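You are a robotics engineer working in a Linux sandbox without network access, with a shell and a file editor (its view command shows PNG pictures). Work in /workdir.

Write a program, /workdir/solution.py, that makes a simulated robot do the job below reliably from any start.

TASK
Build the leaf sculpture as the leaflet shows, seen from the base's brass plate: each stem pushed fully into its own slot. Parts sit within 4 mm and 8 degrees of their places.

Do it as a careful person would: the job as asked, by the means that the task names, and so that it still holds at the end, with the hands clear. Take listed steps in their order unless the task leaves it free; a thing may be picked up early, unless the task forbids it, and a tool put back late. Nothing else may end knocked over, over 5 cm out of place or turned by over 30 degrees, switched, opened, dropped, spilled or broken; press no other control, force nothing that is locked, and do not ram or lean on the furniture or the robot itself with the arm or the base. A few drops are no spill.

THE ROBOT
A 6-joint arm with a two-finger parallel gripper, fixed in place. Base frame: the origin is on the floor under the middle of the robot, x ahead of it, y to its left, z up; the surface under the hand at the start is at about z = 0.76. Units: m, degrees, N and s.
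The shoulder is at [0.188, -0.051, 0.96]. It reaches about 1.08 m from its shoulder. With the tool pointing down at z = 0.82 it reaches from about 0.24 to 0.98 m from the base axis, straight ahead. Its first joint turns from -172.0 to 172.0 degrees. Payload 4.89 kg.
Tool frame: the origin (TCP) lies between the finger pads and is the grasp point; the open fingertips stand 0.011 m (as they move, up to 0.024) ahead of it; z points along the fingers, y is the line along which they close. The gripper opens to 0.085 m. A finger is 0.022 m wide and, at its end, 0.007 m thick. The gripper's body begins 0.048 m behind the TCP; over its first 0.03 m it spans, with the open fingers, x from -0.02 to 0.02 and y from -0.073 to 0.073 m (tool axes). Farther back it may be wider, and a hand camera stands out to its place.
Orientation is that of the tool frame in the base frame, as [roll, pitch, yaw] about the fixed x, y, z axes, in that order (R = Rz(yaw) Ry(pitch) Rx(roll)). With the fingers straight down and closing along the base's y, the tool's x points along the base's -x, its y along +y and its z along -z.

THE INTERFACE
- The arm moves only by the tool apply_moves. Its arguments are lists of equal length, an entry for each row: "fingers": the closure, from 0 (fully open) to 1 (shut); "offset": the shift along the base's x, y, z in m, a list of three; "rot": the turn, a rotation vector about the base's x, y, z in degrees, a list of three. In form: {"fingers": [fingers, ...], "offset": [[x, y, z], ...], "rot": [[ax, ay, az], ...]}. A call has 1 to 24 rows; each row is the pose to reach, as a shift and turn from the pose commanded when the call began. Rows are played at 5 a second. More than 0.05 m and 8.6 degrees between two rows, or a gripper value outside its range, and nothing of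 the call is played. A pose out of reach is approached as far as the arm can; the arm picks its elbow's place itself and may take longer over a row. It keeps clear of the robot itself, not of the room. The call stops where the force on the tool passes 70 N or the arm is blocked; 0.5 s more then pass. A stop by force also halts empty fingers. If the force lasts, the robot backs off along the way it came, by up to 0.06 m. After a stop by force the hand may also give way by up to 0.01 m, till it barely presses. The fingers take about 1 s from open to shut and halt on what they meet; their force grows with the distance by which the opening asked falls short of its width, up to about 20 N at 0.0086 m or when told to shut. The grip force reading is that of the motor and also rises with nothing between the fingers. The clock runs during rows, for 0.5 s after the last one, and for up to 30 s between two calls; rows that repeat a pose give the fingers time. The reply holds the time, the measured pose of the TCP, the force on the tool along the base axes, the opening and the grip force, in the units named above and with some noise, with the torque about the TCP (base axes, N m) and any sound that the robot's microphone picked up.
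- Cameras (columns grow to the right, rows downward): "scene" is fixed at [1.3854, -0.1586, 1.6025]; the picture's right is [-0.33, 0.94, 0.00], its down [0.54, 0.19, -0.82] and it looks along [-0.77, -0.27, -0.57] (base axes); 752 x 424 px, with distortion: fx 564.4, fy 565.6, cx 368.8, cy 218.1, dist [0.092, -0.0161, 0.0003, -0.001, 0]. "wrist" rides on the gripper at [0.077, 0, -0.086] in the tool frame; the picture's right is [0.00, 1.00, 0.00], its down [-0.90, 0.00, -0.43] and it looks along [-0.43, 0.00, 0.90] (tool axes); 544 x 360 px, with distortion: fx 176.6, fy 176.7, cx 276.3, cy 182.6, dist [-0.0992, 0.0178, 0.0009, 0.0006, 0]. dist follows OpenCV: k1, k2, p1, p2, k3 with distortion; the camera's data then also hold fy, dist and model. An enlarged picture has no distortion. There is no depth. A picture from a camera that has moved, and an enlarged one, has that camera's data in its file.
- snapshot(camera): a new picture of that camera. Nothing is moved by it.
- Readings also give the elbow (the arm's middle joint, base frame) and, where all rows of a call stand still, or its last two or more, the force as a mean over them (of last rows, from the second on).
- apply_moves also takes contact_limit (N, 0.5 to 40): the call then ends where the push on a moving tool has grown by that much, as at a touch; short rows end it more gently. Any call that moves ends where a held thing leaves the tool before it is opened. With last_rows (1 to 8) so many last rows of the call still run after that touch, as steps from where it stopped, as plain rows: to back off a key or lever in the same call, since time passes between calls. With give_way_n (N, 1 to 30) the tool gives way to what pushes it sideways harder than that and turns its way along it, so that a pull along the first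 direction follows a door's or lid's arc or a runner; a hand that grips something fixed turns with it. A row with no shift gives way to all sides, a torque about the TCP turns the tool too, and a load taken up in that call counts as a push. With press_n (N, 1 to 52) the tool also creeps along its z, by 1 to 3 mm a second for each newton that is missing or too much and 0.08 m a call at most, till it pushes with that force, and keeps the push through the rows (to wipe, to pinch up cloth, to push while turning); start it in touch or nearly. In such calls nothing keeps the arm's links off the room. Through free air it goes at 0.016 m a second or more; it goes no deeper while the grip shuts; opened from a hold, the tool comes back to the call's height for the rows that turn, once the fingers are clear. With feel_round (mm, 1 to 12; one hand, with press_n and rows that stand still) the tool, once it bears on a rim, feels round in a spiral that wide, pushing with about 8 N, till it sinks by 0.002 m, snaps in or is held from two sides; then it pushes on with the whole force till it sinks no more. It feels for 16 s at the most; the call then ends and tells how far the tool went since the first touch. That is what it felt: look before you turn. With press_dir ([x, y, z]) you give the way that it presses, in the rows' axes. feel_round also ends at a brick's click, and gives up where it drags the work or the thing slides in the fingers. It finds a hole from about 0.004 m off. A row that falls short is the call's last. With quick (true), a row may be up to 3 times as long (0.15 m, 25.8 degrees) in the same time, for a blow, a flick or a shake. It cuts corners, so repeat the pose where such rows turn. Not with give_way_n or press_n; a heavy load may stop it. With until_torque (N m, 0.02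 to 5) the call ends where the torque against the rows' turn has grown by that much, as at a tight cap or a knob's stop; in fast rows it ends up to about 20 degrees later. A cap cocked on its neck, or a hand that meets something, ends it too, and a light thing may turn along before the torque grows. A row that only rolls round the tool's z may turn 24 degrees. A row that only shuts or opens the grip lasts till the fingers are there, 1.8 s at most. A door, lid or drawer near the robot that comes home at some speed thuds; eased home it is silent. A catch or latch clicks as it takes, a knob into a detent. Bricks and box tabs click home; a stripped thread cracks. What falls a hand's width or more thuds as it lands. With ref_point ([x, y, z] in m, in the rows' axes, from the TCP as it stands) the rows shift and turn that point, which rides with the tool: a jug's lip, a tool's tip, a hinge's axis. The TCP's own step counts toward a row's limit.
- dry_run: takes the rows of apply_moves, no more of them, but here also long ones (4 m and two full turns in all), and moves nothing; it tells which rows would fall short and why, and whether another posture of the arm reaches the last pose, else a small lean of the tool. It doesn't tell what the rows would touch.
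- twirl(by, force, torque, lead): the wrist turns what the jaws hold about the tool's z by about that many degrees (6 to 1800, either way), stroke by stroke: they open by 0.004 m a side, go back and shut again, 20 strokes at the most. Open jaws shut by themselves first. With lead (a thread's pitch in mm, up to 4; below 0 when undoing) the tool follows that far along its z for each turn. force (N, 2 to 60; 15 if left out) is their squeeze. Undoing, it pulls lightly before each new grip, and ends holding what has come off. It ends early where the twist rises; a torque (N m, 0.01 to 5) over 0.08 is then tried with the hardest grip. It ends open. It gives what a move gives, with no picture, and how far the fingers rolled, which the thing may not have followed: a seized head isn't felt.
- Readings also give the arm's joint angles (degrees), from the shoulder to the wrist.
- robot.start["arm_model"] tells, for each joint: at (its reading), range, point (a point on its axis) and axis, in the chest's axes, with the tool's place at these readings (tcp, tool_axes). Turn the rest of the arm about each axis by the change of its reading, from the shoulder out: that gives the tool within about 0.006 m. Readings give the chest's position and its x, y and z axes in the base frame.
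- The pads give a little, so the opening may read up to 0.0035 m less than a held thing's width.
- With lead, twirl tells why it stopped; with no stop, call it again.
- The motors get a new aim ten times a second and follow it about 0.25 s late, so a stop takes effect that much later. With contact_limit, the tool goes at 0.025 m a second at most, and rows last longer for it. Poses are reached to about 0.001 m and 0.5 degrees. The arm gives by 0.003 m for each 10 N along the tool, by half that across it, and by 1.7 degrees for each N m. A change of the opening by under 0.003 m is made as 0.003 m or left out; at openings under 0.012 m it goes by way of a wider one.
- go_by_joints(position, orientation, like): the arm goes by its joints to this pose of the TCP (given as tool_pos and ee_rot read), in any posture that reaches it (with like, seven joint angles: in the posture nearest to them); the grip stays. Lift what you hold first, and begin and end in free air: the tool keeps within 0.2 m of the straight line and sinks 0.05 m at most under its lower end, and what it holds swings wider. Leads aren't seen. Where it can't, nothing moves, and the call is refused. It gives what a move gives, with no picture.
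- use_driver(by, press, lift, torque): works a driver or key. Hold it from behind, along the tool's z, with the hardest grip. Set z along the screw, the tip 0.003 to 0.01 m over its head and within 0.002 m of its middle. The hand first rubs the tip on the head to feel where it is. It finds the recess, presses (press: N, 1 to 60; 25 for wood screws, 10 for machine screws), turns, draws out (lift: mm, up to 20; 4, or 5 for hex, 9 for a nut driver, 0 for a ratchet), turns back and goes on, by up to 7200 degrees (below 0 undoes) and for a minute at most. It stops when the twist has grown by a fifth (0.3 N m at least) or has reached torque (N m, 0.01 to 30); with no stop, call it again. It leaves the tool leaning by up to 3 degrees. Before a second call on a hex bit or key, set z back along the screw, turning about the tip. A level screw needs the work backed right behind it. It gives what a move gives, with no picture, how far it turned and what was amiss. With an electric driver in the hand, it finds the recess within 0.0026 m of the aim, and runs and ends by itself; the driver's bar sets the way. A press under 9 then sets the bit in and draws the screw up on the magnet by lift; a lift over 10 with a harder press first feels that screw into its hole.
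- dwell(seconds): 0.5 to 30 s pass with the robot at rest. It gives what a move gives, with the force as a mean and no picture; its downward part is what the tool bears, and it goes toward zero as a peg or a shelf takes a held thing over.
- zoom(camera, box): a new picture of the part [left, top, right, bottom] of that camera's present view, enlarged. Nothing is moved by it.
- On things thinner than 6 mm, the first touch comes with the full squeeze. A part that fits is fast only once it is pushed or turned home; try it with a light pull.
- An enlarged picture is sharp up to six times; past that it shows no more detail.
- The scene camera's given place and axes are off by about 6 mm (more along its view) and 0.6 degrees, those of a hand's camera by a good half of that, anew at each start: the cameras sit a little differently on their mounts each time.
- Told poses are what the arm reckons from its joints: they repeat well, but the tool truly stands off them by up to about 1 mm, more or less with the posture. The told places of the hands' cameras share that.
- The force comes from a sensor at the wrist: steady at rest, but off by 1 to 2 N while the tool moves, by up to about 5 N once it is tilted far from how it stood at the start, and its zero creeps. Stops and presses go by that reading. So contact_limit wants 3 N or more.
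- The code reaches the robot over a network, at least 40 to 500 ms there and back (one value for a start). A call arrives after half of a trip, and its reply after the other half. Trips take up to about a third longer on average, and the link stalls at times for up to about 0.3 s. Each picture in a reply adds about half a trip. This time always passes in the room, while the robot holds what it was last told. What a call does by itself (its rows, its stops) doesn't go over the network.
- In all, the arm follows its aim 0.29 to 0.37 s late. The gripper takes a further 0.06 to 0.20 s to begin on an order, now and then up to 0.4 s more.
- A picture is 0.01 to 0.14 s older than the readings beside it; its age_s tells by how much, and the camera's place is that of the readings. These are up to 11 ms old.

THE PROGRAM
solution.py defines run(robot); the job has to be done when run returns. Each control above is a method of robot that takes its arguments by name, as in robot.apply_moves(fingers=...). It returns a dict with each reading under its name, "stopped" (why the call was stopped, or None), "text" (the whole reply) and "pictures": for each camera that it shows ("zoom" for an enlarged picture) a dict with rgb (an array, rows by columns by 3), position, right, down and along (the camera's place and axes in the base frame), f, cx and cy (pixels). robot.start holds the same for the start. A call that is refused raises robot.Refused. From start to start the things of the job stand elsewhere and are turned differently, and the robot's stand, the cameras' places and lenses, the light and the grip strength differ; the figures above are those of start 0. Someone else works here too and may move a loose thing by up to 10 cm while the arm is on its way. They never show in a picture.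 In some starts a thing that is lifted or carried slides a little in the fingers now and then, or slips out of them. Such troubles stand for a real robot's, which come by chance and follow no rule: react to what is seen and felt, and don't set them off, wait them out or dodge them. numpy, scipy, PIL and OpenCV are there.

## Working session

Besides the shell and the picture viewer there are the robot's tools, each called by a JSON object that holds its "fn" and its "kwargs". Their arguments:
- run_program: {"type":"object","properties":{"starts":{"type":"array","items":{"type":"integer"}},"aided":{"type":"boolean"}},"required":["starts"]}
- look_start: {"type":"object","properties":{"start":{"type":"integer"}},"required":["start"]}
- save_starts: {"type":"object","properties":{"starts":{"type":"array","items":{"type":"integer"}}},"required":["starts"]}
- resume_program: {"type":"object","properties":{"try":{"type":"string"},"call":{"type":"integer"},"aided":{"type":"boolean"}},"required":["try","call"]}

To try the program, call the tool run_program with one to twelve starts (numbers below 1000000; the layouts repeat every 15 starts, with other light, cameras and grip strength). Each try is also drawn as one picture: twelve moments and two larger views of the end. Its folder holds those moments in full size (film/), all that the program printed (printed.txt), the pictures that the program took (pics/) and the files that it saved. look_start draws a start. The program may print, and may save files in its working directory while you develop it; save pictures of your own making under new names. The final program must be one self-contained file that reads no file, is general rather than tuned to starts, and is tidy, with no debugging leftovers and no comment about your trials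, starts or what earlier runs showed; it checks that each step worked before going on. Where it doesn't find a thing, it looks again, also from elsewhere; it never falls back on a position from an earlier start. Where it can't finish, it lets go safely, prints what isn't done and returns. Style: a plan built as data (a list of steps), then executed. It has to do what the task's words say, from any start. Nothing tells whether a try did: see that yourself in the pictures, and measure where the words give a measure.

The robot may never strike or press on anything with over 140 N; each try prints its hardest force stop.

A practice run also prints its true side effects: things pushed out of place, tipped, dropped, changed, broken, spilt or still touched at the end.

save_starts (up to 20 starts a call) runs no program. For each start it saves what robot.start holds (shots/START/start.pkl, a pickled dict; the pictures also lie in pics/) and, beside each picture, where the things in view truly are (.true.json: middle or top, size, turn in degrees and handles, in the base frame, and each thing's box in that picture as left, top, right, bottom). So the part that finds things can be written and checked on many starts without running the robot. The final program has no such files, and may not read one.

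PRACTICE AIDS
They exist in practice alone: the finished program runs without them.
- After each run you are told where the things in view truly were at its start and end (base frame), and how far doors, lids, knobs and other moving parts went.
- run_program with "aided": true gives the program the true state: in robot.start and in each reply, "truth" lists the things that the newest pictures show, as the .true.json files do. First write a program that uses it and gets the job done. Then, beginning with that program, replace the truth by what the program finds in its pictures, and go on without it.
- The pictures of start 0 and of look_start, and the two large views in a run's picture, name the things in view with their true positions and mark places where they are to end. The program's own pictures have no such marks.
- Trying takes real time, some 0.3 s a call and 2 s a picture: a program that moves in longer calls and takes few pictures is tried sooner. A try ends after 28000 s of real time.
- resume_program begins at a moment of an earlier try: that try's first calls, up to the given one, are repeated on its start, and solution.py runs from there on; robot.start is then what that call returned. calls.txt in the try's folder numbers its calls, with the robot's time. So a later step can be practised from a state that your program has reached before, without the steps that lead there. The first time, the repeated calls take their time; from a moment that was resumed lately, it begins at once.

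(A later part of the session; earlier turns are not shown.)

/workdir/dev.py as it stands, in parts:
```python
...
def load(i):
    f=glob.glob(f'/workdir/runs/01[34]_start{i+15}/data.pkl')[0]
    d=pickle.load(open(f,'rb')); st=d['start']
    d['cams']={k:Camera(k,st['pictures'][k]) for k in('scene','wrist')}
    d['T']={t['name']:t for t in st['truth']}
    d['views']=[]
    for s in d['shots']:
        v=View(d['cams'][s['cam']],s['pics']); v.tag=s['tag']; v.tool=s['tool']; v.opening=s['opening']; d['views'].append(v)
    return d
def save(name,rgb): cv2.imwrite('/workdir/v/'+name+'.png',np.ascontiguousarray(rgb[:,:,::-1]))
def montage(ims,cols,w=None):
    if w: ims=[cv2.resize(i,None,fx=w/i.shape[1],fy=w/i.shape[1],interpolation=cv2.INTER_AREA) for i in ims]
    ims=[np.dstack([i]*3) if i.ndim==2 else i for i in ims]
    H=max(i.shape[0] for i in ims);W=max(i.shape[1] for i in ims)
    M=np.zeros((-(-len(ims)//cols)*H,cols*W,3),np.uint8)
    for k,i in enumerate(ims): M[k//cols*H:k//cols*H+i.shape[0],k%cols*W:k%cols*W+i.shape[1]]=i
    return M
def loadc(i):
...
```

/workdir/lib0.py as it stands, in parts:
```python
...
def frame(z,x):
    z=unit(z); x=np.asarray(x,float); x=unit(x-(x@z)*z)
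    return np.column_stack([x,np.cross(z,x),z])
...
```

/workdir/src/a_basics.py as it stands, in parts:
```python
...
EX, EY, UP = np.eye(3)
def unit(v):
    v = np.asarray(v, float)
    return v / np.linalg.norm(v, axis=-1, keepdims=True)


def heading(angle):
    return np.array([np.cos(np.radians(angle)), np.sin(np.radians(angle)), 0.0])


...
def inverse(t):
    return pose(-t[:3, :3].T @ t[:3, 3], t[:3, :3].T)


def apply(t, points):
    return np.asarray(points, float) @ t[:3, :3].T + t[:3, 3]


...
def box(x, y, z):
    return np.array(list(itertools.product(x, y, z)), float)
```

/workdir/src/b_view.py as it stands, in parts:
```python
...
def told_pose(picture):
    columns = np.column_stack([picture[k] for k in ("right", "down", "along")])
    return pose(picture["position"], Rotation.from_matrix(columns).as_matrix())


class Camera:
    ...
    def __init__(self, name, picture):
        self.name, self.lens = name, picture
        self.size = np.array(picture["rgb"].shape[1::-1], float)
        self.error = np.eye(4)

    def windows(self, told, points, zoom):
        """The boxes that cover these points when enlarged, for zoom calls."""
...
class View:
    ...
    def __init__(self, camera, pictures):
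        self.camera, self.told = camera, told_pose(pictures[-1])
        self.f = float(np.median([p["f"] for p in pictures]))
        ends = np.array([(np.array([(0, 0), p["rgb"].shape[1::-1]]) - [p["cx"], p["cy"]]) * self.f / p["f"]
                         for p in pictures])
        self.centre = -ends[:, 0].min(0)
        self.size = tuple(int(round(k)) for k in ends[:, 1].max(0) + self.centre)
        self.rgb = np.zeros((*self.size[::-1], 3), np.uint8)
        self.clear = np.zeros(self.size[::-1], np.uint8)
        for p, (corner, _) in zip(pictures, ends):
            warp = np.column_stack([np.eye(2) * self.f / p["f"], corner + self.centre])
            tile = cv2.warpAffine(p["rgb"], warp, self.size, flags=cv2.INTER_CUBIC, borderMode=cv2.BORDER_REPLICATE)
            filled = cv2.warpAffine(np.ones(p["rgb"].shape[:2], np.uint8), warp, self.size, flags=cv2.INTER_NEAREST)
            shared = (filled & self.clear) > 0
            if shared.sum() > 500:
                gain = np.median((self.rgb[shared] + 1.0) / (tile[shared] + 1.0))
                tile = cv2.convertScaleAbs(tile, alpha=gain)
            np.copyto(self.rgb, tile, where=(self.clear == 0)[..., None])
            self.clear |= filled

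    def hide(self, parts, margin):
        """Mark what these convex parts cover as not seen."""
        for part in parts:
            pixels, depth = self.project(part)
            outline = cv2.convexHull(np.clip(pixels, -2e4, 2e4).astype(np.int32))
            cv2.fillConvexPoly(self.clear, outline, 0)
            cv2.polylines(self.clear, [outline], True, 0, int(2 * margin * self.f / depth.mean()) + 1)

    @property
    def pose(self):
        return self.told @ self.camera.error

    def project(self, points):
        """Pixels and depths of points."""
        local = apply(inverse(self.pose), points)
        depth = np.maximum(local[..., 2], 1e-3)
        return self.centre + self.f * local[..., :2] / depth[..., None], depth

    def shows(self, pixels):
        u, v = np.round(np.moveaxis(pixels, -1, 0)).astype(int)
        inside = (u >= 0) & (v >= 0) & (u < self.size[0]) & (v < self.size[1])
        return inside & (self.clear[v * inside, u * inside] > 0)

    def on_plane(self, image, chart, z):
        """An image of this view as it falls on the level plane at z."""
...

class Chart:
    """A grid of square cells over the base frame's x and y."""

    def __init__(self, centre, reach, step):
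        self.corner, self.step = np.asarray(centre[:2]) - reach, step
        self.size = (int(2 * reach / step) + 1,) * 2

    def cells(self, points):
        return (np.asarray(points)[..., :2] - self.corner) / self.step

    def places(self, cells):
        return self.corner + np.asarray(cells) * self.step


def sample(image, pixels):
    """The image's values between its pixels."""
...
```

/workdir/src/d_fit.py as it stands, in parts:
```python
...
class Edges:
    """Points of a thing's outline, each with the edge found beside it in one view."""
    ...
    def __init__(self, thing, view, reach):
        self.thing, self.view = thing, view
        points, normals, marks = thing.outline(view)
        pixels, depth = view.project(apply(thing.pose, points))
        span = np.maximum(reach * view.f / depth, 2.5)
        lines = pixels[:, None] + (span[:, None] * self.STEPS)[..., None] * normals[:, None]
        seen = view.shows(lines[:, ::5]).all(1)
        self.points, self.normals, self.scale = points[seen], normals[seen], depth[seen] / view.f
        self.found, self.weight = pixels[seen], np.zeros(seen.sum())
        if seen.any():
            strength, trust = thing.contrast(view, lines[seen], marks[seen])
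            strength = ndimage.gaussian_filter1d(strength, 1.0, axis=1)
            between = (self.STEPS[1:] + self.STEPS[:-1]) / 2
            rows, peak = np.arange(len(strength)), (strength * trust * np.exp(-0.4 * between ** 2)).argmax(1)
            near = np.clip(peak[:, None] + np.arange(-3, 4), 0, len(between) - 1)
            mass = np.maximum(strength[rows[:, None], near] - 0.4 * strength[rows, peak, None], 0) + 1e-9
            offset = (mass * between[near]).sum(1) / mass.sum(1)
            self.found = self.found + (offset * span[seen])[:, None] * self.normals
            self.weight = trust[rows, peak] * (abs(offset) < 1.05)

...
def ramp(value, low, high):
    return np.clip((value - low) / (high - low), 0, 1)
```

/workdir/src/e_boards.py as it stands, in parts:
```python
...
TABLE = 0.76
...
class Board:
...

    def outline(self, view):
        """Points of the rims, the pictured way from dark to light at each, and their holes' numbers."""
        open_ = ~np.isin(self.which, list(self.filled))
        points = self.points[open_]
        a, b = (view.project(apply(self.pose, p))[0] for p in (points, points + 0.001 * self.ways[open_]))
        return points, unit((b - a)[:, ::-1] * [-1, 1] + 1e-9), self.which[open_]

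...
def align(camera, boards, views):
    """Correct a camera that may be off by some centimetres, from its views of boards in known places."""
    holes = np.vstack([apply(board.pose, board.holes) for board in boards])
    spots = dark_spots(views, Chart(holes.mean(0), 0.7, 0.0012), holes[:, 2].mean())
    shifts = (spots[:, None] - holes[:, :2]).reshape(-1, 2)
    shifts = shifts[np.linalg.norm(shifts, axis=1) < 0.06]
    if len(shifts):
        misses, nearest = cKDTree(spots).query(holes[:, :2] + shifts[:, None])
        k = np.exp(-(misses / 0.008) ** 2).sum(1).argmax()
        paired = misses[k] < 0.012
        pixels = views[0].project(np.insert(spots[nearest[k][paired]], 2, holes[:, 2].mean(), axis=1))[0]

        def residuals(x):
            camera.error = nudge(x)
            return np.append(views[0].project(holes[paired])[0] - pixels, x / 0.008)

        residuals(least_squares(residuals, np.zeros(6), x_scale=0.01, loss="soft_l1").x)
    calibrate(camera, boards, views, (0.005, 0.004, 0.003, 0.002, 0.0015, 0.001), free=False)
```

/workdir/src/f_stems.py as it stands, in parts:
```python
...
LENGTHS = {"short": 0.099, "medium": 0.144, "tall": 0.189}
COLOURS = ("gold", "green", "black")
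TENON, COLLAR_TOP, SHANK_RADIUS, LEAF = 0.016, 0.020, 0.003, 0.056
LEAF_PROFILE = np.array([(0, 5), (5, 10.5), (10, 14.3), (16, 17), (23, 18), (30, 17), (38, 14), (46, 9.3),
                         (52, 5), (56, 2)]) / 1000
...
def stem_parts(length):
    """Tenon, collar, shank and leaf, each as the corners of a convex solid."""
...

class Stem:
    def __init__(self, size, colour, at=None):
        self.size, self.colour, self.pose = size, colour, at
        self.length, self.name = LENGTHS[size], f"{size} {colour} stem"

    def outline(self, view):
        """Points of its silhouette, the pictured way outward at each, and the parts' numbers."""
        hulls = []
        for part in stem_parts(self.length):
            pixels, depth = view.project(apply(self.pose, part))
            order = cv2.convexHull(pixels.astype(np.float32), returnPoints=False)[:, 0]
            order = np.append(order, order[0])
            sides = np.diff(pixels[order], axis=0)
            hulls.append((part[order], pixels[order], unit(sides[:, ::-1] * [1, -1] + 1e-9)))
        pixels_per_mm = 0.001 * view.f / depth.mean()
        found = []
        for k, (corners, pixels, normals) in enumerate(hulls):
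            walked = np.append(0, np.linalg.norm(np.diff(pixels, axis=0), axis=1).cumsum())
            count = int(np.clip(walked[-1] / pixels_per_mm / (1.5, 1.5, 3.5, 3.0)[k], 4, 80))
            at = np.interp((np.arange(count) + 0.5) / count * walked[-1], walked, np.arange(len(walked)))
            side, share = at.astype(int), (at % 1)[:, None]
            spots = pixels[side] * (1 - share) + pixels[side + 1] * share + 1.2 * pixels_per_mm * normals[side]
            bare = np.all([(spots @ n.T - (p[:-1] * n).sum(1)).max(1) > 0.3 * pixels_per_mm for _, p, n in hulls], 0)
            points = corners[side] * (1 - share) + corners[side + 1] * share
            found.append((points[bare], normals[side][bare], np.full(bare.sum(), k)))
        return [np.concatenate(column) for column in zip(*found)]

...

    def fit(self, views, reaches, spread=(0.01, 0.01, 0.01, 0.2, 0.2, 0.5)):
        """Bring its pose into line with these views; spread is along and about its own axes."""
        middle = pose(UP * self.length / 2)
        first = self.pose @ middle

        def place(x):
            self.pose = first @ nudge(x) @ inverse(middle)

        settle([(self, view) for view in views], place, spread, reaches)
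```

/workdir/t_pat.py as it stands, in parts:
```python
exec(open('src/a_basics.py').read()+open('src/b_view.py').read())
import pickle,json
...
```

View /workdir/v/a.png

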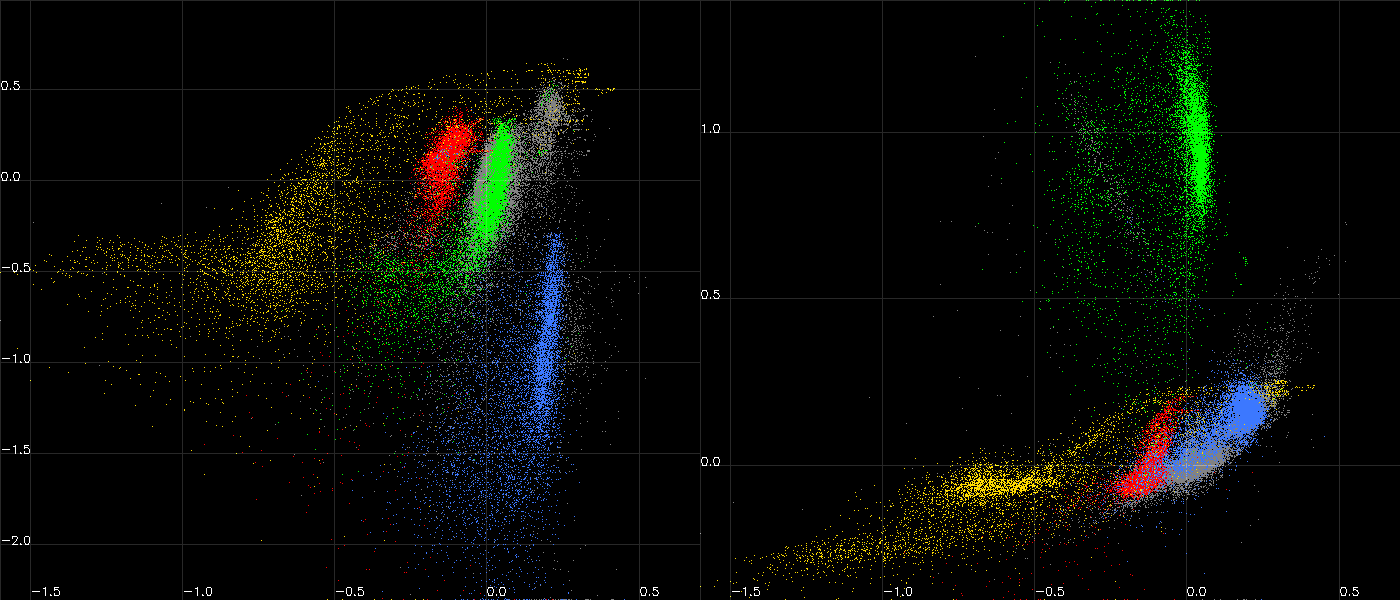

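```bash
cd /workdir; python3 - <<'EOF'
s=open('src/b_view.py').read()
a=s.index("class Chart:"); b=s.index("    def cells(")
s=s[:a]+'''class Chart:
    """A grid of square cells over the base frame's x and y that takes in some points."""

    def __init__(self, points, margin, step):
        points = np.atleast_2d(points)[:, :2]
        self.corner, self.step = points.min(0) - margin, step
        self.size = tuple(int(k / step) + 1 for k in np.ptp(points, axis=0) + 2 * margin)

'''+s[b:]
s=s.replace("        self.error = np.eye(4)\n","        self.error = np.eye(4)\n        self.table_colour = None\n")
open('src/b_view.py','w').write(s)

s=open('src/e_boards.py').read()
s=s.replace('''    def outline(self, view):
        """Points of the rims''','''    def corners(self, margin=0.0):
        x, y, z = self.size
        return apply(self.pose, box((-x / 2 - margin, x / 2 + margin), (-y / 2 - margin, y / 2 + margin), (-z, 0)))

    def hides(self, eye, points):
        """Which of these points lie behind it, seen from the eye."""
        eye, points = apply(inverse(self.pose), eye), apply(inverse(self.pose), points)
        low, high = self.size * [-0.5, -0.5, -1], self.size * [0.5, 0.5, 0]
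        ends = (np.array([low, high])[:, None] - eye) / (points - eye + 1e-12)
        return ends.min(0).max(1) < np.minimum(ends.max(0).min(1), 1)

    def outline(self, view):
        """Points of the rims''')
s=s.replace("Chart(holes.mean(0), 0.7, 0.0012)","Chart(holes, 0.08, 0.0012)")
open('src/e_boards.py','w').write(s)

s=open('src/f_stems.py').read()
s=s.replace('''class Stem:
    def __init__(self, size, colour, at=None):
        self.size, self.colour, self.pose = size, colour, at
''','''def shades(rgb, table_colour):
    """How much pixels look like gold, green, black, wood and glare, each from 0 to 1."""
    r, g, b = np.moveaxis(np.log((rgb.astype(np.float32) + 8) / (table_colour + 8)), -1, 0)
    green = ramp(g - r, 0.3, 0.55)
    gold = ramp(g - b + 0.15 * np.minimum(g, 0.4), 0.27, 0.42) * ramp(g, -1.5, -1.0) * (1 - ramp(g - r, 0.2, 0.35))
    black = ramp(2.5 * (b - g) - g, 0.55, 0.9) * (1 - green)
    glare = ramp(rgb[..., 1].astype(np.float32), 215, 245)
    wood = (1 - ramp(b - g, 0.08, 0.15)) * (1 - ramp(g - r, 0.2, 0.3)) * ramp(g, -1.6, -1.2) * (1 - gold)
    return gold, green, black, wood, glare


class Stem:
    def __init__(self, size, colour, boards, at=None):
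        self.size, self.colour, self.boards, self.pose = size, colour, boards, at
''')
a=s.index("        return [np.concatenate(column)"); b=s.index("    def fit(")
s=s[:a]+'''        points, normals, parts = (np.concatenate(column) for column in zip(*found))
        seen = ~np.any([board.hides(view.pose[:3, 3], apply(self.pose, points)) for board in self.boards], axis=0)
        return points[seen], normals[seen], parts[seen]

    def contrast(self, view, lines, parts):
        """How sharply the colour changes along lines that lead out of it, and where that is its edge."""
        rgb = sample(view.rgb, lines)
        looks = shades(rgb, view.camera.table_colour)
        own = looks[COLOURS.index(self.colour)]
        lit = np.maximum(own, 0.7 * looks[4]) if self.colour == "gold" else own
        within = ndimage.uniform_filter1d(lit, 5, axis=1, origin=2)[:, :-1]
        beyond = ndimage.uniform_filter1d(own, 5, axis=1, origin=-2)[:, 1:]
        change = np.diff(np.sqrt(rgb.astype(np.float32) + 30), axis=1)
        step = np.linalg.norm(ndimage.uniform_filter1d(change, 7, axis=1), axis=2) * 7
        change = np.linalg.norm(ndimage.gaussian_filter1d(change, 0.7, axis=1), axis=2)
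        return change, ramp(within - beyond, 0.15, 0.55) * ramp(step, 0.5, 1.5)

    def support(self, views):
        """How well these views bear out its foot, shank and leaf, each from 0 to 1."""
        hits, counts = np.zeros(3), np.zeros(3)
        for view in views:
            edges = Edges(self, view, 0.002)
            part = np.maximum(edges.marks - 1, 0)
            hits += np.bincount(part, edges.hits(0.0006), 3)
            counts += np.bincount(part, minlength=3)
        return hits / (counts + 5)

'''+s[b:]
s+='''def layers(views, images, boards, chart, heights):
    """For each height, the sum of the views' images there, leaving out what the boards hide."""
    for z in heights:
        total = np.zeros((*chart.size[::-1], images[0].shape[2]), np.uint16)
        for view, image in zip(views, images):
            plane, eye = view.on_plane(image, chart, z), view.pose[:3, 3]
            for board in (b for b in boards if b.top > z):
                top = board.corners()[1::2]
                shadow = chart.cells(np.vstack([top, eye + (top - eye) * (eye[2] - z) / (eye[2] - board.top)]))
                cv2.fillConvexPoly(plane, cv2.convexHull(shadow.round().astype(np.int32)), (0, 0, 0, 0))
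            total += plane
        yield total


@lru_cache(maxsize=None)
def probes(length):
    """Points in and just outside a stem, and weights that add up to 1 inside and -1 outside."""
    base, around = length - LEAF, [heading(a) for a in range(0, 360, 90)]
    blade = [(side * half, 0, base + z) for z, half in LEAF_PROFILE[[2, 4, 6]] for side in (-1, 1)]
    groups = [
        (0.3, [(x, 0, z) for x in (-0.003, 0.003) for z in (0.003, 0.011)] + [(-0.007, 0, 0.018), (0.007, 0, 0.018)]),
        (0.3, [UP * z for z in np.linspace(0.024, base, 7)]),
        (0.4, [p - np.sign(p[0]) * 0.004 * EX for p in np.array(blade)] + [UP * (length - z) for z in (0.005, 0.03)]),
        (-0.15, [UP * -0.005, UP * -0.009]),
        (-0.15, [0.011 * way + 0.007 * UP for way in around]),
        (-0.35, [0.009 * way + UP * z for way in around for z in np.linspace(0.027, base - 0.004, 3)]),
        (-0.35, [p + np.sign(p[0]) * 0.005 * EX for p in np.array(blade)] + [UP * (length + 0.006)])]
    return (np.vstack([points for _, points in groups]).astype(np.float32),
            np.concatenate([[weight / len(points)] * len(points) for weight, points in groups]).astype(np.float32))


class ColourVolume:
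    """For each small cube over the table, how well the views agree that it has a stem's colour."""

    STEP, HEIGHT = 0.002, 0.22

    def __init__(self, views, boards, area):
        self.chart = Chart(area, 0.0, self.STEP)
        self.origin = np.float32([*self.chart.corner, TABLE - self.STEP / 2])
        images = []
        for view in views:
            gold, green, black, wood, _ = shades(view.rgb, view.camera.table_colour)
            images.append((np.dstack([gold, green, black, 0.35 + 0.65 * wood]) * 255 * view.clear[..., None])
                          .astype(np.uint8))
        heights = self.origin[2] + np.arange(1, self.HEIGHT / self.STEP) * self.STEP
        self.cubes = np.zeros((3, len(heights) + 2, *self.chart.size[::-1]), np.uint8)
        for k, total in enumerate(layers(views, images, boards, self.chart, heights), 1):
            total = total[1:-1, 1:-1].astype(np.float32)
            share = total[..., :3] / (0.65 * total[..., :3] + total[..., 3:] + 200)
            self.cubes[:, k, 1:-1, 1:-1] = np.moveaxis(255 * ramp(share, 0.25, 0.8), 2, 0)
        self.random = np.random.default_rng(0)

    def values(self, colour, points):
        cubes = self.cubes[COLOURS.index(colour)]
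        x, y, z = np.moveaxis(((points - self.origin) / self.STEP + 0.5).astype(np.int32), -1, 0)
        return cubes.ravel()[np.ravel_multi_index((z, y, x), cubes.shape, mode="clip")] / np.float32(255)

    def seeds(self, colour):
        """Points of this colour, chiefly on thin things."""
        cubes = np.argwhere(self.cubes[COLOURS.index(colour)] > 110)
        cubes = cubes[self.random.permutation(len(cubes))[:150000]]
        points = self.origin + cubes[:, ::-1].astype(np.float32) * self.STEP
        ring = np.float32([0.01 * heading(a) for a in range(0, 360, 45)])
        thin = self.values(colour, points) - self.values(colour, points[:, None] + ring).mean(1)
        return points[self.random.random(len(points)) < ramp(thin, 0.1, 0.7) ** 2][:3000]

    def scores(self, stem, guesses):
        """A guess holds the places of the tenon's tip and the leaf's tip and the way across the leaf."""
        points, weights = probes(stem.length)
        z = unit(guesses[:, 1] - guesses[:, 0])
        y = unit(np.cross(z, guesses[:, 2]))
        frames = np.stack([np.cross(y, z), y, z], 1)
        feet = guesses[:, :2].mean(1) - z * stem.length / 2
        return self.values(stem.colour, feet[:, None] + points @ frames) @ weights, feet, frames

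    def candidates(self, stem, seeds, count):
        """The likeliest poses of a stem."""
        random = self.random
        pairs = cKDTree(seeds).query_pairs(stem.length, output_type="ndarray")
        pairs = pairs[np.linalg.norm(seeds[pairs[:, 0]] - seeds[pairs[:, 1]], axis=1) > 0.3 * stem.length]
        if not len(pairs):
            return []
        a, b = seeds[random.permuted(pairs[random.integers(len(pairs), size=60000)], axis=1).T]
        way = unit(b - a)
        foot = a - way * (random.random((len(a), 1)) ** 2 * (stem.length - np.linalg.norm(b - a, axis=1)[:, None]))
        across = np.cross(way, UP) + random.normal(size=way.shape) * random.choice([0.05, 1], (len(a), 1))
        guesses = np.stack([foot, foot + way * stem.length, unit(across)], 1).astype(np.float32)
        scores = self.scores(stem, guesses)[0]
        for keep, apart, reaches in ((150, 0.008, (4, 4, 3, 3, 2)), (25, 0.012, (4, 3, 2, 2, 1, 1)), (count, 0.02, ())):
            order, kept = np.argsort(-scores)[:3000], []
            while len(order) and len(kept) < keep:
                kept.append(order[0])
                order = order[abs(guesses[order, :2] - guesses[order[0], :2]).max((1, 2)) > apart]
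            guesses, scores = guesses[kept], scores[kept]
            for reach in reaches:
                noise = random.normal(size=(len(kept), 40, 3, 3)) * random.random((len(kept), 40, 3, 1))
                tries = (guesses[:, None] + noise * [[0.001], [0.001], [0.2]] * reach).astype(np.float32)
                tries[:, 0] = guesses
                tries[:, :, 2] = unit(tries[:, :, 2])
                trial = self.scores(stem, tries.reshape(-1, 3, 3))[0].reshape(len(kept), -1)
                guesses, scores = tries[np.arange(len(kept)), trial.argmax(1)], trial.max(1)
        scores, feet, frames = self.scores(stem, guesses)
        return [pose(foot, frame.T) for score, foot, frame in zip(scores, feet, frames) if score > 0.15]


def find_stems(stems, views, area):
    """Give each of these stems its pose within the area, or None."""
    volume = ColourVolume(views, stems[0].boards, area)
    for colour in COLOURS:
        group, choices = [stem for stem in stems if stem.colour == colour], []
        seeds = volume.seeds(colour)
        for stem in group:
            choices.append([(0.25, None)])
            for stem.pose in volume.candidates(stem, seeds, 4):
                near = [view for view in views if view.shows(view.project(stem.pose[:3, 3])[0])]
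                if near:
                    stem.fit(near, (0.004, 0.003, 0.002, 0.0015))
                    support = stem.support(near)
                    choices[-1].append((0.7 * support.mean() + 0.3 * support.min(), stem.pose))

        def distinct(choice):
            ends = [apply(at, [UP * 0.01, UP * (stem.length - 0.03)])
                    for stem, (_, at) in zip(group, choice) if at is not None]
            return all(np.linalg.norm(a - b, axis=1).min() > 0.008 for a, b in itertools.combinations(ends, 2))

        best = max(filter(distinct, itertools.product(*choices)), key=lambda choice: sum(c[0] for c in choice))
        for stem, (stem.quality, stem.pose) in zip(group, best):
            stem.choices = choices[group.index(stem)]


'''
open('src/f_stems.py','w').write(s)
s=open('src/d_fit.py').read()
s=s.replace("        self.found, self.weight = pixels[seen], np.zeros(seen.sum())","        self.marks, self.found, self.weight = marks[seen], pixels[seen], np.zeros(seen.sum())")
open('src/d_fit.py','w').write(s)
s=open('dev.py').read()
s=s.replace("    return d\ndef draw","    for c in d['cams'].values(): c.table_colour=np.median(np.vstack([v.rgb[v.clear>0][::11] for v in d['S'] if v.camera is c]),0).astype(np.float32)\n    return d\ndef draw")
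open('dev.py','w').write(s)
EOF
cat > t_find.py <<'EOF'
exec(open('dev.py').read())
for i in map(int,sys.argv[1:]):
    d=loadc(i); t0=time.time(); B=(d['base'],d['block']); o=[]
    st=[Stem(a,c,B) for a in LENGTHS for c in COLOURS]
    find_stems(st,d['S'],d['block'].pose[:3,3]+box((-.36,.36),(-.36,.36),(0,)))
    for s in st:
        t=d['T'].get(f'{s.size} {s.colour} leaf stem')
        if s.pose is None: o.append('MISSING %.2f'%max([c[0] for c in s.choices[1:]]+[0])); continue
        e=1e3*np.linalg.norm(apply(s.pose,UP*s.length/2)-t['centre']) if t else -1
        alt=max([c[0] for c in s.choices[1:] if np.linalg.norm(c[1][:3,3]-s.pose[:3,3])>.01]+[0])
        o.append('%.2f(%.2f)%.0f%s'%(s.quality,alt,e,'!!' if e>3 else ''))
    print(i,' '.join(o),'%.0fs'%(time.time()-t0),flush=True)
    pickle.dump({s.name:s.pose for s in st},open(f'v/found{i}.pkl','wb'))
EOF
export OMP_NUM_THREADS=1 OPENBLAS_NUM_THREADS=1; (timeout 550 python3 t_find.py 0 1 2 3 4 5 6 7 > v/o1 2>&1 & timeout 550 python3 t_find.py 8 9 10 11 12 13 14 > v/o2 2>&1; wait); cat v/o1 v/o2
```

```text
0 0.50(0.33)1 0.86(0.44)1 0.67(0.39)1 0.67(0.33)1 0.84(0.44)1 0.71(0.36)2 0.64(0.27)1 0.85(0.36)1 0.68(0.30)1 11s
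1 0.54(0.29)1 0.84(0.43)0 0.66(0.42)1 0.76(0.27)1 0.85(0.52)1 0.70(0.33)1 0.60(0.31)1 0.87(0.35)1 0.70(0.20)1 11s
2 0.70(0.32)1 0.79(0.43)1 0.70(0.18)1 0.74(0.25)1 0.91(0.42)1 0.64(0.40)1 MISSING 0.32 0.82(0.36)1 0.79(0.28)1 10s
3 0.71(0.44)0 0.82(0.43)1 0.64(0.41)0 0.80(0.28)1 0.81(0.41)0 0.74(0.42)1 0.50(0.39)2 0.82(0.35)1 0.81(0.26)1 10s
4 0.26(0.45)170!! 0.88(0.42)2 0.73(0.35)2 0.86(0.39)2 0.77(0.42)2 0.74(0.38)2 0.74(0.41)2 0.88(0.27)2 0.55(0.28)2 11s
5 0.65(0.31)1 0.87(0.40)1 0.70(0.35)1 0.78(0.40)1 0.82(0.44)1 0.61(0.35)0 0.76(0.32)1 0.89(0.36)1 0.55(0.10)1 11s
6 0.77(0.31)1 0.91(0.41)1 0.84(0.46)0 0.78(0.40)1 0.77(0.44)0 0.76(0.43)1 0.79(0.32)1 0.82(0.30)1 0.85(0.28)0 9s
7 0.36(0.35)369!! 0.88(0.32)1 0.77(0.39)1 0.64(0.38)1 0.77(0.44)1 0.48(0.40)1 0.75(0.29)2 0.79(0.36)1 0.76(0.26)2 12s
8 0.53(0.43)1 0.79(0.48)1 0.74(0.42)1 0.50(0.47)1 0.79(0.45)1 0.72(0.38)1 0.75(0.31)1 0.84(0.32)1 0.77(0.10)1 12s
9 0.63(0.25)1 0.88(0.43)0 0.84(0.45)1 0.62(0.40)1 0.91(0.47)1 0.83(0.47)1 0.64(0.29)1 0.87(0.36)0 0.80(0.14)0 12s
10 0.45(0.16)1 0.72(0.34)1 0.69(0.34)1 0.28(0.13)525!! 0.64(0.36)1 0.50(0.37)1 0.49(0.26)1 0.64(0.24)1 0.62(0.10)1 9s
11 0.66(0.44)0 0.77(0.40)1 0.75(0.35)1 0.70(0.45)1 0.44(0.45)0 0.53(0.33)1 0.70(0.28)1 0.90(0.30)1 0.67(0.13)0 9s
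12 0.70(0.36)1 0.90(0.52)1 0.65(0.40)0 0.71(0.36)0 0.88(0.45)0 0.65(0.42)0 0.71(0.23)1 0.89(0.27)1 0.59(0.12)1 10s
13 0.46(0.28)1 0.84(0.46)1 MISSING 0.39 0.63(0.32)1 0.77(0.42)1 0.79(0.35)1 0.57(0.30)1 0.77(0.33)1 0.72(0.29)1 10s
14 0.75(0.46)1 0.88(0.47)1 0.82(0.30)1 0.87(0.37)1 0.87(0.48)1 0.73(0.36)1 0.74(0.41)2 0.88(0.37)1 0.73(0.47)1 9s
```

```bash
cd /workdir; cat > t_show2.py <<'EOF'
exec(open('dev.py').read())
ims=[]
for a in sys.argv[1:]:
    i,n=a.split(':'); i=int(i); n=n.replace('_',' ')
    d=loadc(i); c=np.array(d['T'][n+' leaf stem']['centre']); F=pickle.load(open(f'v/found{i}.pkl','rb'))
    for v in [d['S'][k] for k in(0,2,3,4,6)]:
        px,dep=v.project(c); r=0.1*v.f/dep; k=280/(2*r); M=np.array([[k,0,140-k*px[0]],[0,k,140-k*px[1]]])
        im=cv2.warpAffine(v.rgb,M,(280,280),flags=cv2.INTER_CUBIC)
        for nm,p in F.items():
            if p is None: continue
            s=Stem(*nm.split()[:2],(d['base'],d['block']),p)
            for q in v.project(apply(s.pose,s.outline(v)[0]))[0]:
                cv2.circle(im,tuple(np.round((M@[*q,1])*16).clip(-1e5,1e5).astype(int)),4,(255,0,255),-1,cv2.LINE_AA,4)
        ims.append(im)
save('a',montage(ims,5))
EOF
python3 t_show2.py 4:short_gold 7:short_gold 10:medium_gold 13:short_black 11:medium_green
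```

```text
(no output)
```

View /workdir/v/a.png

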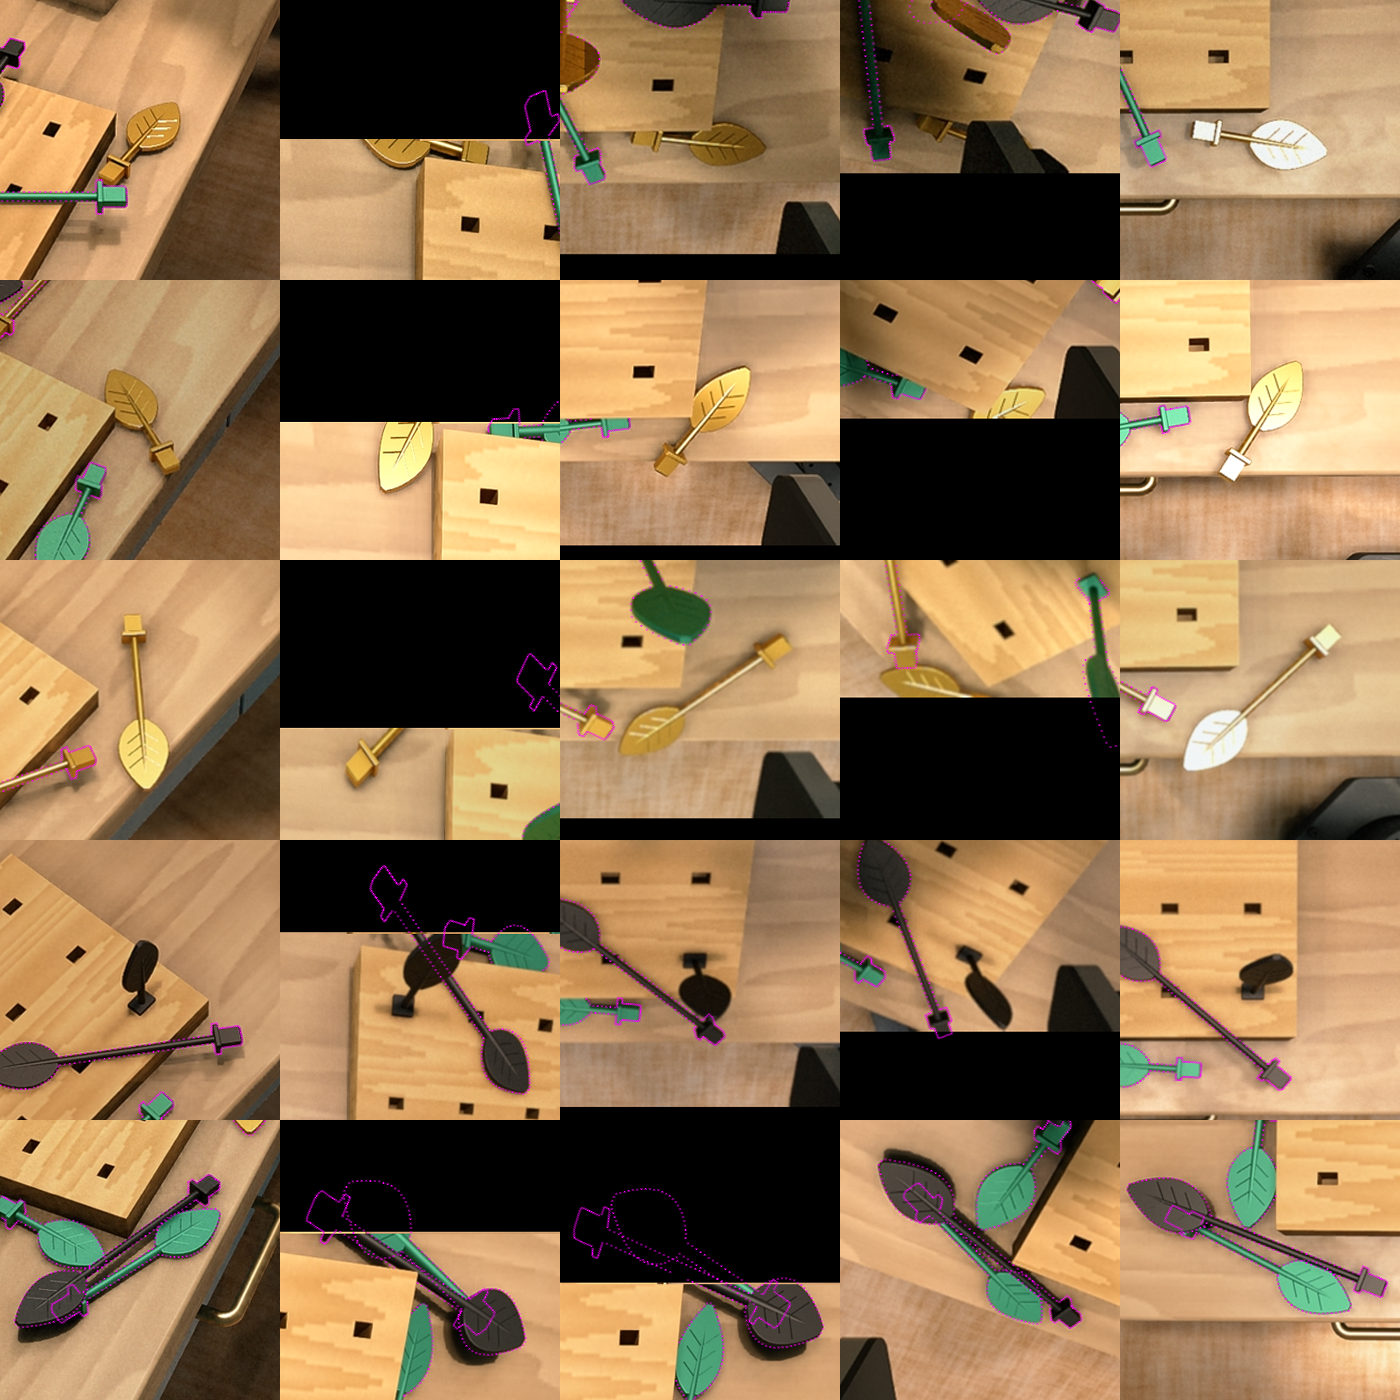

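```bash
cd /workdir; python3 - <<'EOF'
s=open('src/b_view.py').read()
a=s.index("    def hide("); b=s.index("    @property\n    def pose")
s=s[:a]+'''    def cover(self, parts, margin=0.0):
        """1 where these convex parts, grown by the margin, stand in the picture."""
        mask = np.zeros_like(self.clear)
        for part in parts:
            pixels, depth = self.project(part)
            if depth.min() > 0.005:
                outline = cv2.convexHull(np.clip(pixels, -2e4, 2e4).round().astype(np.int32))
                cv2.fillConvexPoly(mask, outline, 1)
                cv2.polylines(mask, [outline], True, 1, int(min(2 * margin * self.f / depth.mean(), 200)) + 1)
        return mask

    def hide(self, parts, margin):
        self.clear &= 1 - self.cover(parts, margin)

'''+s[b:]
s=s.replace("        self.camera, self.told = camera, told_pose(pictures[-1])\n","        self.camera, self.told, self.shades = camera, told_pose(pictures[-1]), None\n")
open('src/b_view.py','w').write(s)

s=open('src/f_stems.py').read()
a=s.index("def shades("); b=s.index("class Stem:")
s=s[:a]+'''def shades(view, boards):
    """How much each pixel looks like each colour, like gold that may be glaring, and like bare wood (0 to 255)."""
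    if view.shades is None:
        r, g, b = np.moveaxis(np.log((view.rgb + np.float32(8)) / (view.camera.table_colour + 8)), -1, 0)
        base, block = (view.cover([board.corners()], 0.001) for board in boards)
        green = ramp(g - r, 0.3, 0.55)
        warm = ramp(g, -1.5, -1.0) * (1 - ramp(g - r, 0.22, 0.35))
        gold = ramp(g - b + 0.15 * np.minimum(g, 0.4), 0.27, 0.42) * warm
        black = ramp(2.5 * (b - g) - g, 0.55, 0.9) * (1 - green)
        bright = ramp(view.rgb[..., 1] + np.float32(0), 200, 235) * ramp(g, 0.15, 0.3)
        yellow = ramp(g - b + 0.3 * np.minimum(g, 0), 0.08, 0.2) * warm
        glare = np.where(block, bright * ramp(b - g, 0.1, 0.2), np.maximum(yellow, bright * (1 - base)))
        shiny = np.maximum(gold, 0.7 * glare)
        wood = (1 - ramp(b - g, 0.08, 0.15)) * (1 - ramp(g - r, 0.2, 0.3)) * ramp(g, -1.6, -1.2) * (1 - gold)
        bare = np.where(base | block, 1 - np.max([gold, green, black], 0), wood)
        view.shades = {name: (255 * share).astype(np.uint8) for name, share in
                       dict(gold=gold, green=green, black=black, shiny=shiny, bare=bare).items()}
    return view.shades


'''+s[b:]
a=s.index("        rgb = sample(view.rgb, lines)"); b=s.index("        step = np.linalg")
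s=s[:a]+'''        looks = shades(view, self.boards)
        own = sample(looks[self.colour], lines) / np.float32(255)
        lit = sample(looks["shiny"], lines) / np.float32(255) if self.colour == "gold" else own
        within = ndimage.uniform_filter1d(lit, 5, axis=1, origin=2)[:, :-1]
        beyond = ndimage.uniform_filter1d(0.7 * own + 0.3 * lit, 5, axis=1, origin=-2)[:, 1:]
        change = np.diff(np.sqrt(sample(view.rgb, lines) + np.float32(30)), axis=1)
'''+s[b:]
a=s.index("            gold, green, black, wood, _ ="); b=s.index("        heights = self.origin")
s=s[:a]+'''            looks = shades(view, boards)
            against = 90 + 0.65 * np.minimum(looks["bare"], 255 - looks["shiny"])
            images.append(np.dstack([looks["shiny"], looks["green"], looks["black"], against.astype(np.uint8)])
                          * view.clear[..., None])
'''+s[b:]
s=s.replace('''        scores, feet, frames = self.scores(stem, guesses)
        return [pose(foot, frame.T) for score, foot, frame in zip(scores, feet, frames) if score > 0.15]
''','''        return self.likely(stem, guesses, 0.15)

    def standing(self, stem):
        """The poses in the boards' holes that it may have."""
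        seats = [seat(board, k) for board in stem.boards for k in range(len(board.holes))]
        guesses = [(at[:3, 3], at[:3, 3] + stem.length * UP + sway, at[:3, 0]) for at in seats
                   for sway in 0.06 * stem.length * box((-1, 0, 1), (-1, 0, 1), (0,))]
        guesses = np.array(guesses).reshape(len(seats), 9, 3, 3)
        best = self.scores(stem, guesses.reshape(-1, 3, 3))[0].reshape(-1, 9).argmax(1)
        return self.likely(stem, guesses[np.arange(len(seats)), best], 0.25)

    def likely(self, stem, guesses, least):
        scores, feet, frames = self.scores(stem, guesses)
        return [pose(foot, frame.T) for score, foot, frame in zip(scores, feet, frames) if score > least]
''')
s=s.replace("volume.candidates(stem, seeds, 4):","volume.standing(stem) + volume.candidates(stem, seeds, 5):")
s=s.replace("def layers(",'''def seat(board, hole):
    """The pose of a stem that is pushed home in this hole."""
    return board.pose @ pose(board.holes[hole] - TENON * UP)


def layers(''')
s=s.replace("choices.append([(0.25, None)])","choices.append([(0.33, None)])")
open('src/f_stems.py','w').write(s)
EOF
export OMP_NUM_THREADS=1 OPENBLAS_NUM_THREADS=1; (timeout 550 python3 t_find.py 0 1 2 3 4 5 6 7 > v/o1 2>&1 & timeout 550 python3 t_find.py 8 9 10 11 12 13 14 > v/o2 2>&1; wait); cat v/o1 v/o2
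```

```text
0 0.50(0.31)1 0.83(0.43)1 0.64(0.35)1 0.71(0.39)1 0.82(0.44)1 0.67(0.38)2 0.65(0.30)1 0.85(0.36)1 0.61(0.29)1 11s
1 0.58(0.38)0 0.82(0.43)0 0.60(0.40)1 0.82(0.32)1 0.84(0.45)1 0.66(0.30)1 0.67(0.33)1 0.87(0.35)1 0.62(0.19)1 11s
2 0.72(0.37)1 0.78(0.44)1 0.67(0.37)1 0.77(0.21)1 0.89(0.43)1 0.61(0.38)1 MISSING 0.33 0.82(0.36)1 0.75(0.27)1 13s
3 0.70(0.42)0 0.80(0.44)1 0.60(0.40)0 0.78(0.32)1 0.80(0.41)1 0.71(0.41)1 0.59(0.39)1 0.78(0.34)1 0.77(0.24)1 11s
4 0.73(0.45)1 0.84(0.41)2 0.68(0.32)2 0.85(0.38)2 0.76(0.42)2 0.67(0.34)1 0.79(0.40)2 0.86(0.26)2 0.51(0.26)2 11s
5 0.68(0.44)1 0.85(0.46)1 0.62(0.32)1 0.82(0.40)1 0.80(0.43)1 0.58(0.34)0 0.79(0.33)1 0.87(0.33)1 0.52(0.27)1 12s
6 0.80(0.30)1 0.88(0.40)1 0.77(0.41)0 0.81(0.45)1 0.75(0.44)0 0.71(0.41)1 0.80(0.30)1 0.79(0.30)1 0.81(0.24)0 13s
7 0.72(0.42)1 0.86(0.30)1 0.71(0.37)1 0.70(0.40)1 0.76(0.44)1 0.46(0.37)1 0.77(0.35)2 0.78(0.35)1 0.70(0.23)2 10s
8 0.59(0.42)1 0.78(0.49)1 0.71(0.40)1 0.51(0.47)1 0.77(0.44)1 0.68(0.36)1 0.75(0.33)1 0.83(0.31)1 0.72(0.24)1 10s
9 0.62(0.33)1 0.87(0.50)0 0.80(0.40)1 0.73(0.40)0 0.89(0.51)1 0.80(0.45)1 0.63(0.27)1 0.86(0.35)0 0.75(0.31)0 13s
10 0.54(0.28)1 0.71(0.34)1 0.64(0.44)1 0.58(0.30)1 0.62(0.35)1 0.48(0.41)1 0.53(0.21)1 0.62(0.25)1 0.59(0.17)1 14s
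11 0.72(0.43)0 0.76(0.48)1 0.69(0.34)1 0.76(0.45)1 0.43(0.44)0 0.52(0.32)1 0.69(0.30)1 0.86(0.31)1 0.65(0.09)0 12s
12 0.78(0.33)0 0.88(0.43)1 0.60(0.37)0 0.73(0.36)0 0.86(0.44)0 0.60(0.38)0 0.76(0.26)1 0.86(0.26)1 0.54(0.11)1 12s
13 0.53(0.30)0 0.81(0.43)1 0.40(0.38)2 0.66(0.36)1 0.76(0.43)1 0.74(0.33)1 0.68(0.31)1 0.75(0.33)1 0.67(0.28)1 13s
14 0.79(0.45)1 0.86(0.52)1 0.78(0.34)1 0.84(0.39)1 0.86(0.42)1 0.67(0.32)1 0.75(0.40)2 0.86(0.37)1 0.66(0.20)1 13s
```

```bash
cd /workdir; cat > src/g_map.py <<'EOF'
# ---------------------------------------------------------------------------
# What else stands on the table
# ---------------------------------------------------------------------------

class Clutter:
    """The heights of everything but stems and boards: space is free where some view sees bare wood through it."""

    STEP, HEIGHT = 0.004, 0.4

    def __init__(self, views, boards, stems, area):
        self.chart = Chart(area, 0.0, self.STEP)
        images = []
        for view in views:
            known = view.cover([apply(s.pose, part) for s in stems for part in stem_parts(s.length)], 0.003)
            bare = cv2.medianBlur(shades(view, boards)["bare"], 5)
            sure = cv2.erode(bare, np.ones((3, 3)))
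            images.append(np.dstack([sure, 255 - bare]) * (view.clear & (1 - known))[..., None])
        heights = TABLE + np.arange(1.5, self.HEIGHT / self.STEP) * self.STEP
        votes = np.array(list(layers(views, images, boards, self.chart, heights)))
        free, strange = votes[..., 0], votes[..., 1]
        solid = (free < 130 + strange // 6) & (strange > 400)
        labels = ndimage.label(solid)[0]
        solid &= np.isin(labels, np.unique(labels[:3]))
        self.heights = (solid * (heights - TABLE + self.STEP / 2).astype(np.float32)[:, None, None]).max(0)
        self.bare = (free[0] > 400) & (self.heights == 0)


EOF
cat > t_map.py <<'EOF'
exec(open('dev.py').read())
def world(i):
    d=loadc(i); B=(d['base'],d['block']); F=pickle.load(open(f'v/found{i}.pkl','rb'))
    d['stems']=[Stem(*n.split()[:2],B,p) for n,p in F.items() if p is not None]
    area=np.vstack([d['base'].corners(.25),d['block'].corners(.35)])
    d['clutter']=Clutter(d['views'],B,d['stems'],area)
    return d
if __name__=='__main__':
  ims=[]
  for i in map(int,sys.argv[1:]):
    t0=time.time(); d=world(i); c=d['clutter']; print(time.time()-t0)
    im=cv2.applyColorMap((np.sqrt(c.heights/.4)*255).astype(np.uint8),cv2.COLORMAP_TURBO)[:,:,::-1].copy(); im[c.heights==0]=60; im[c.bare]=0
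    im=cv2.resize(im,None,fx=2,fy=2,interpolation=0)
    for b in (d['base'],d['block']): cv2.polylines(im,[cv2.convexHull((c.chart.cells(b.corners())*2).astype(np.int32))],True,(255,255,255))
    for s in d['stems']:
        p=(c.chart.cells(apply(s.pose,[UP*0,UP*s.length]))*2).astype(int); cv2.line(im,tuple(p[0]),tuple(p[1]),(255,0,255),1)
    ims.append(im[::-1] if i!=3 else np.rot90(im[::-1],-1))
  save('a',montage(ims,2))
EOF
python3 t_map.py 0 5 11 4
```

```text
5.118837833404541
3.3797030448913574
4.130772352218628
3.7481815814971924
```

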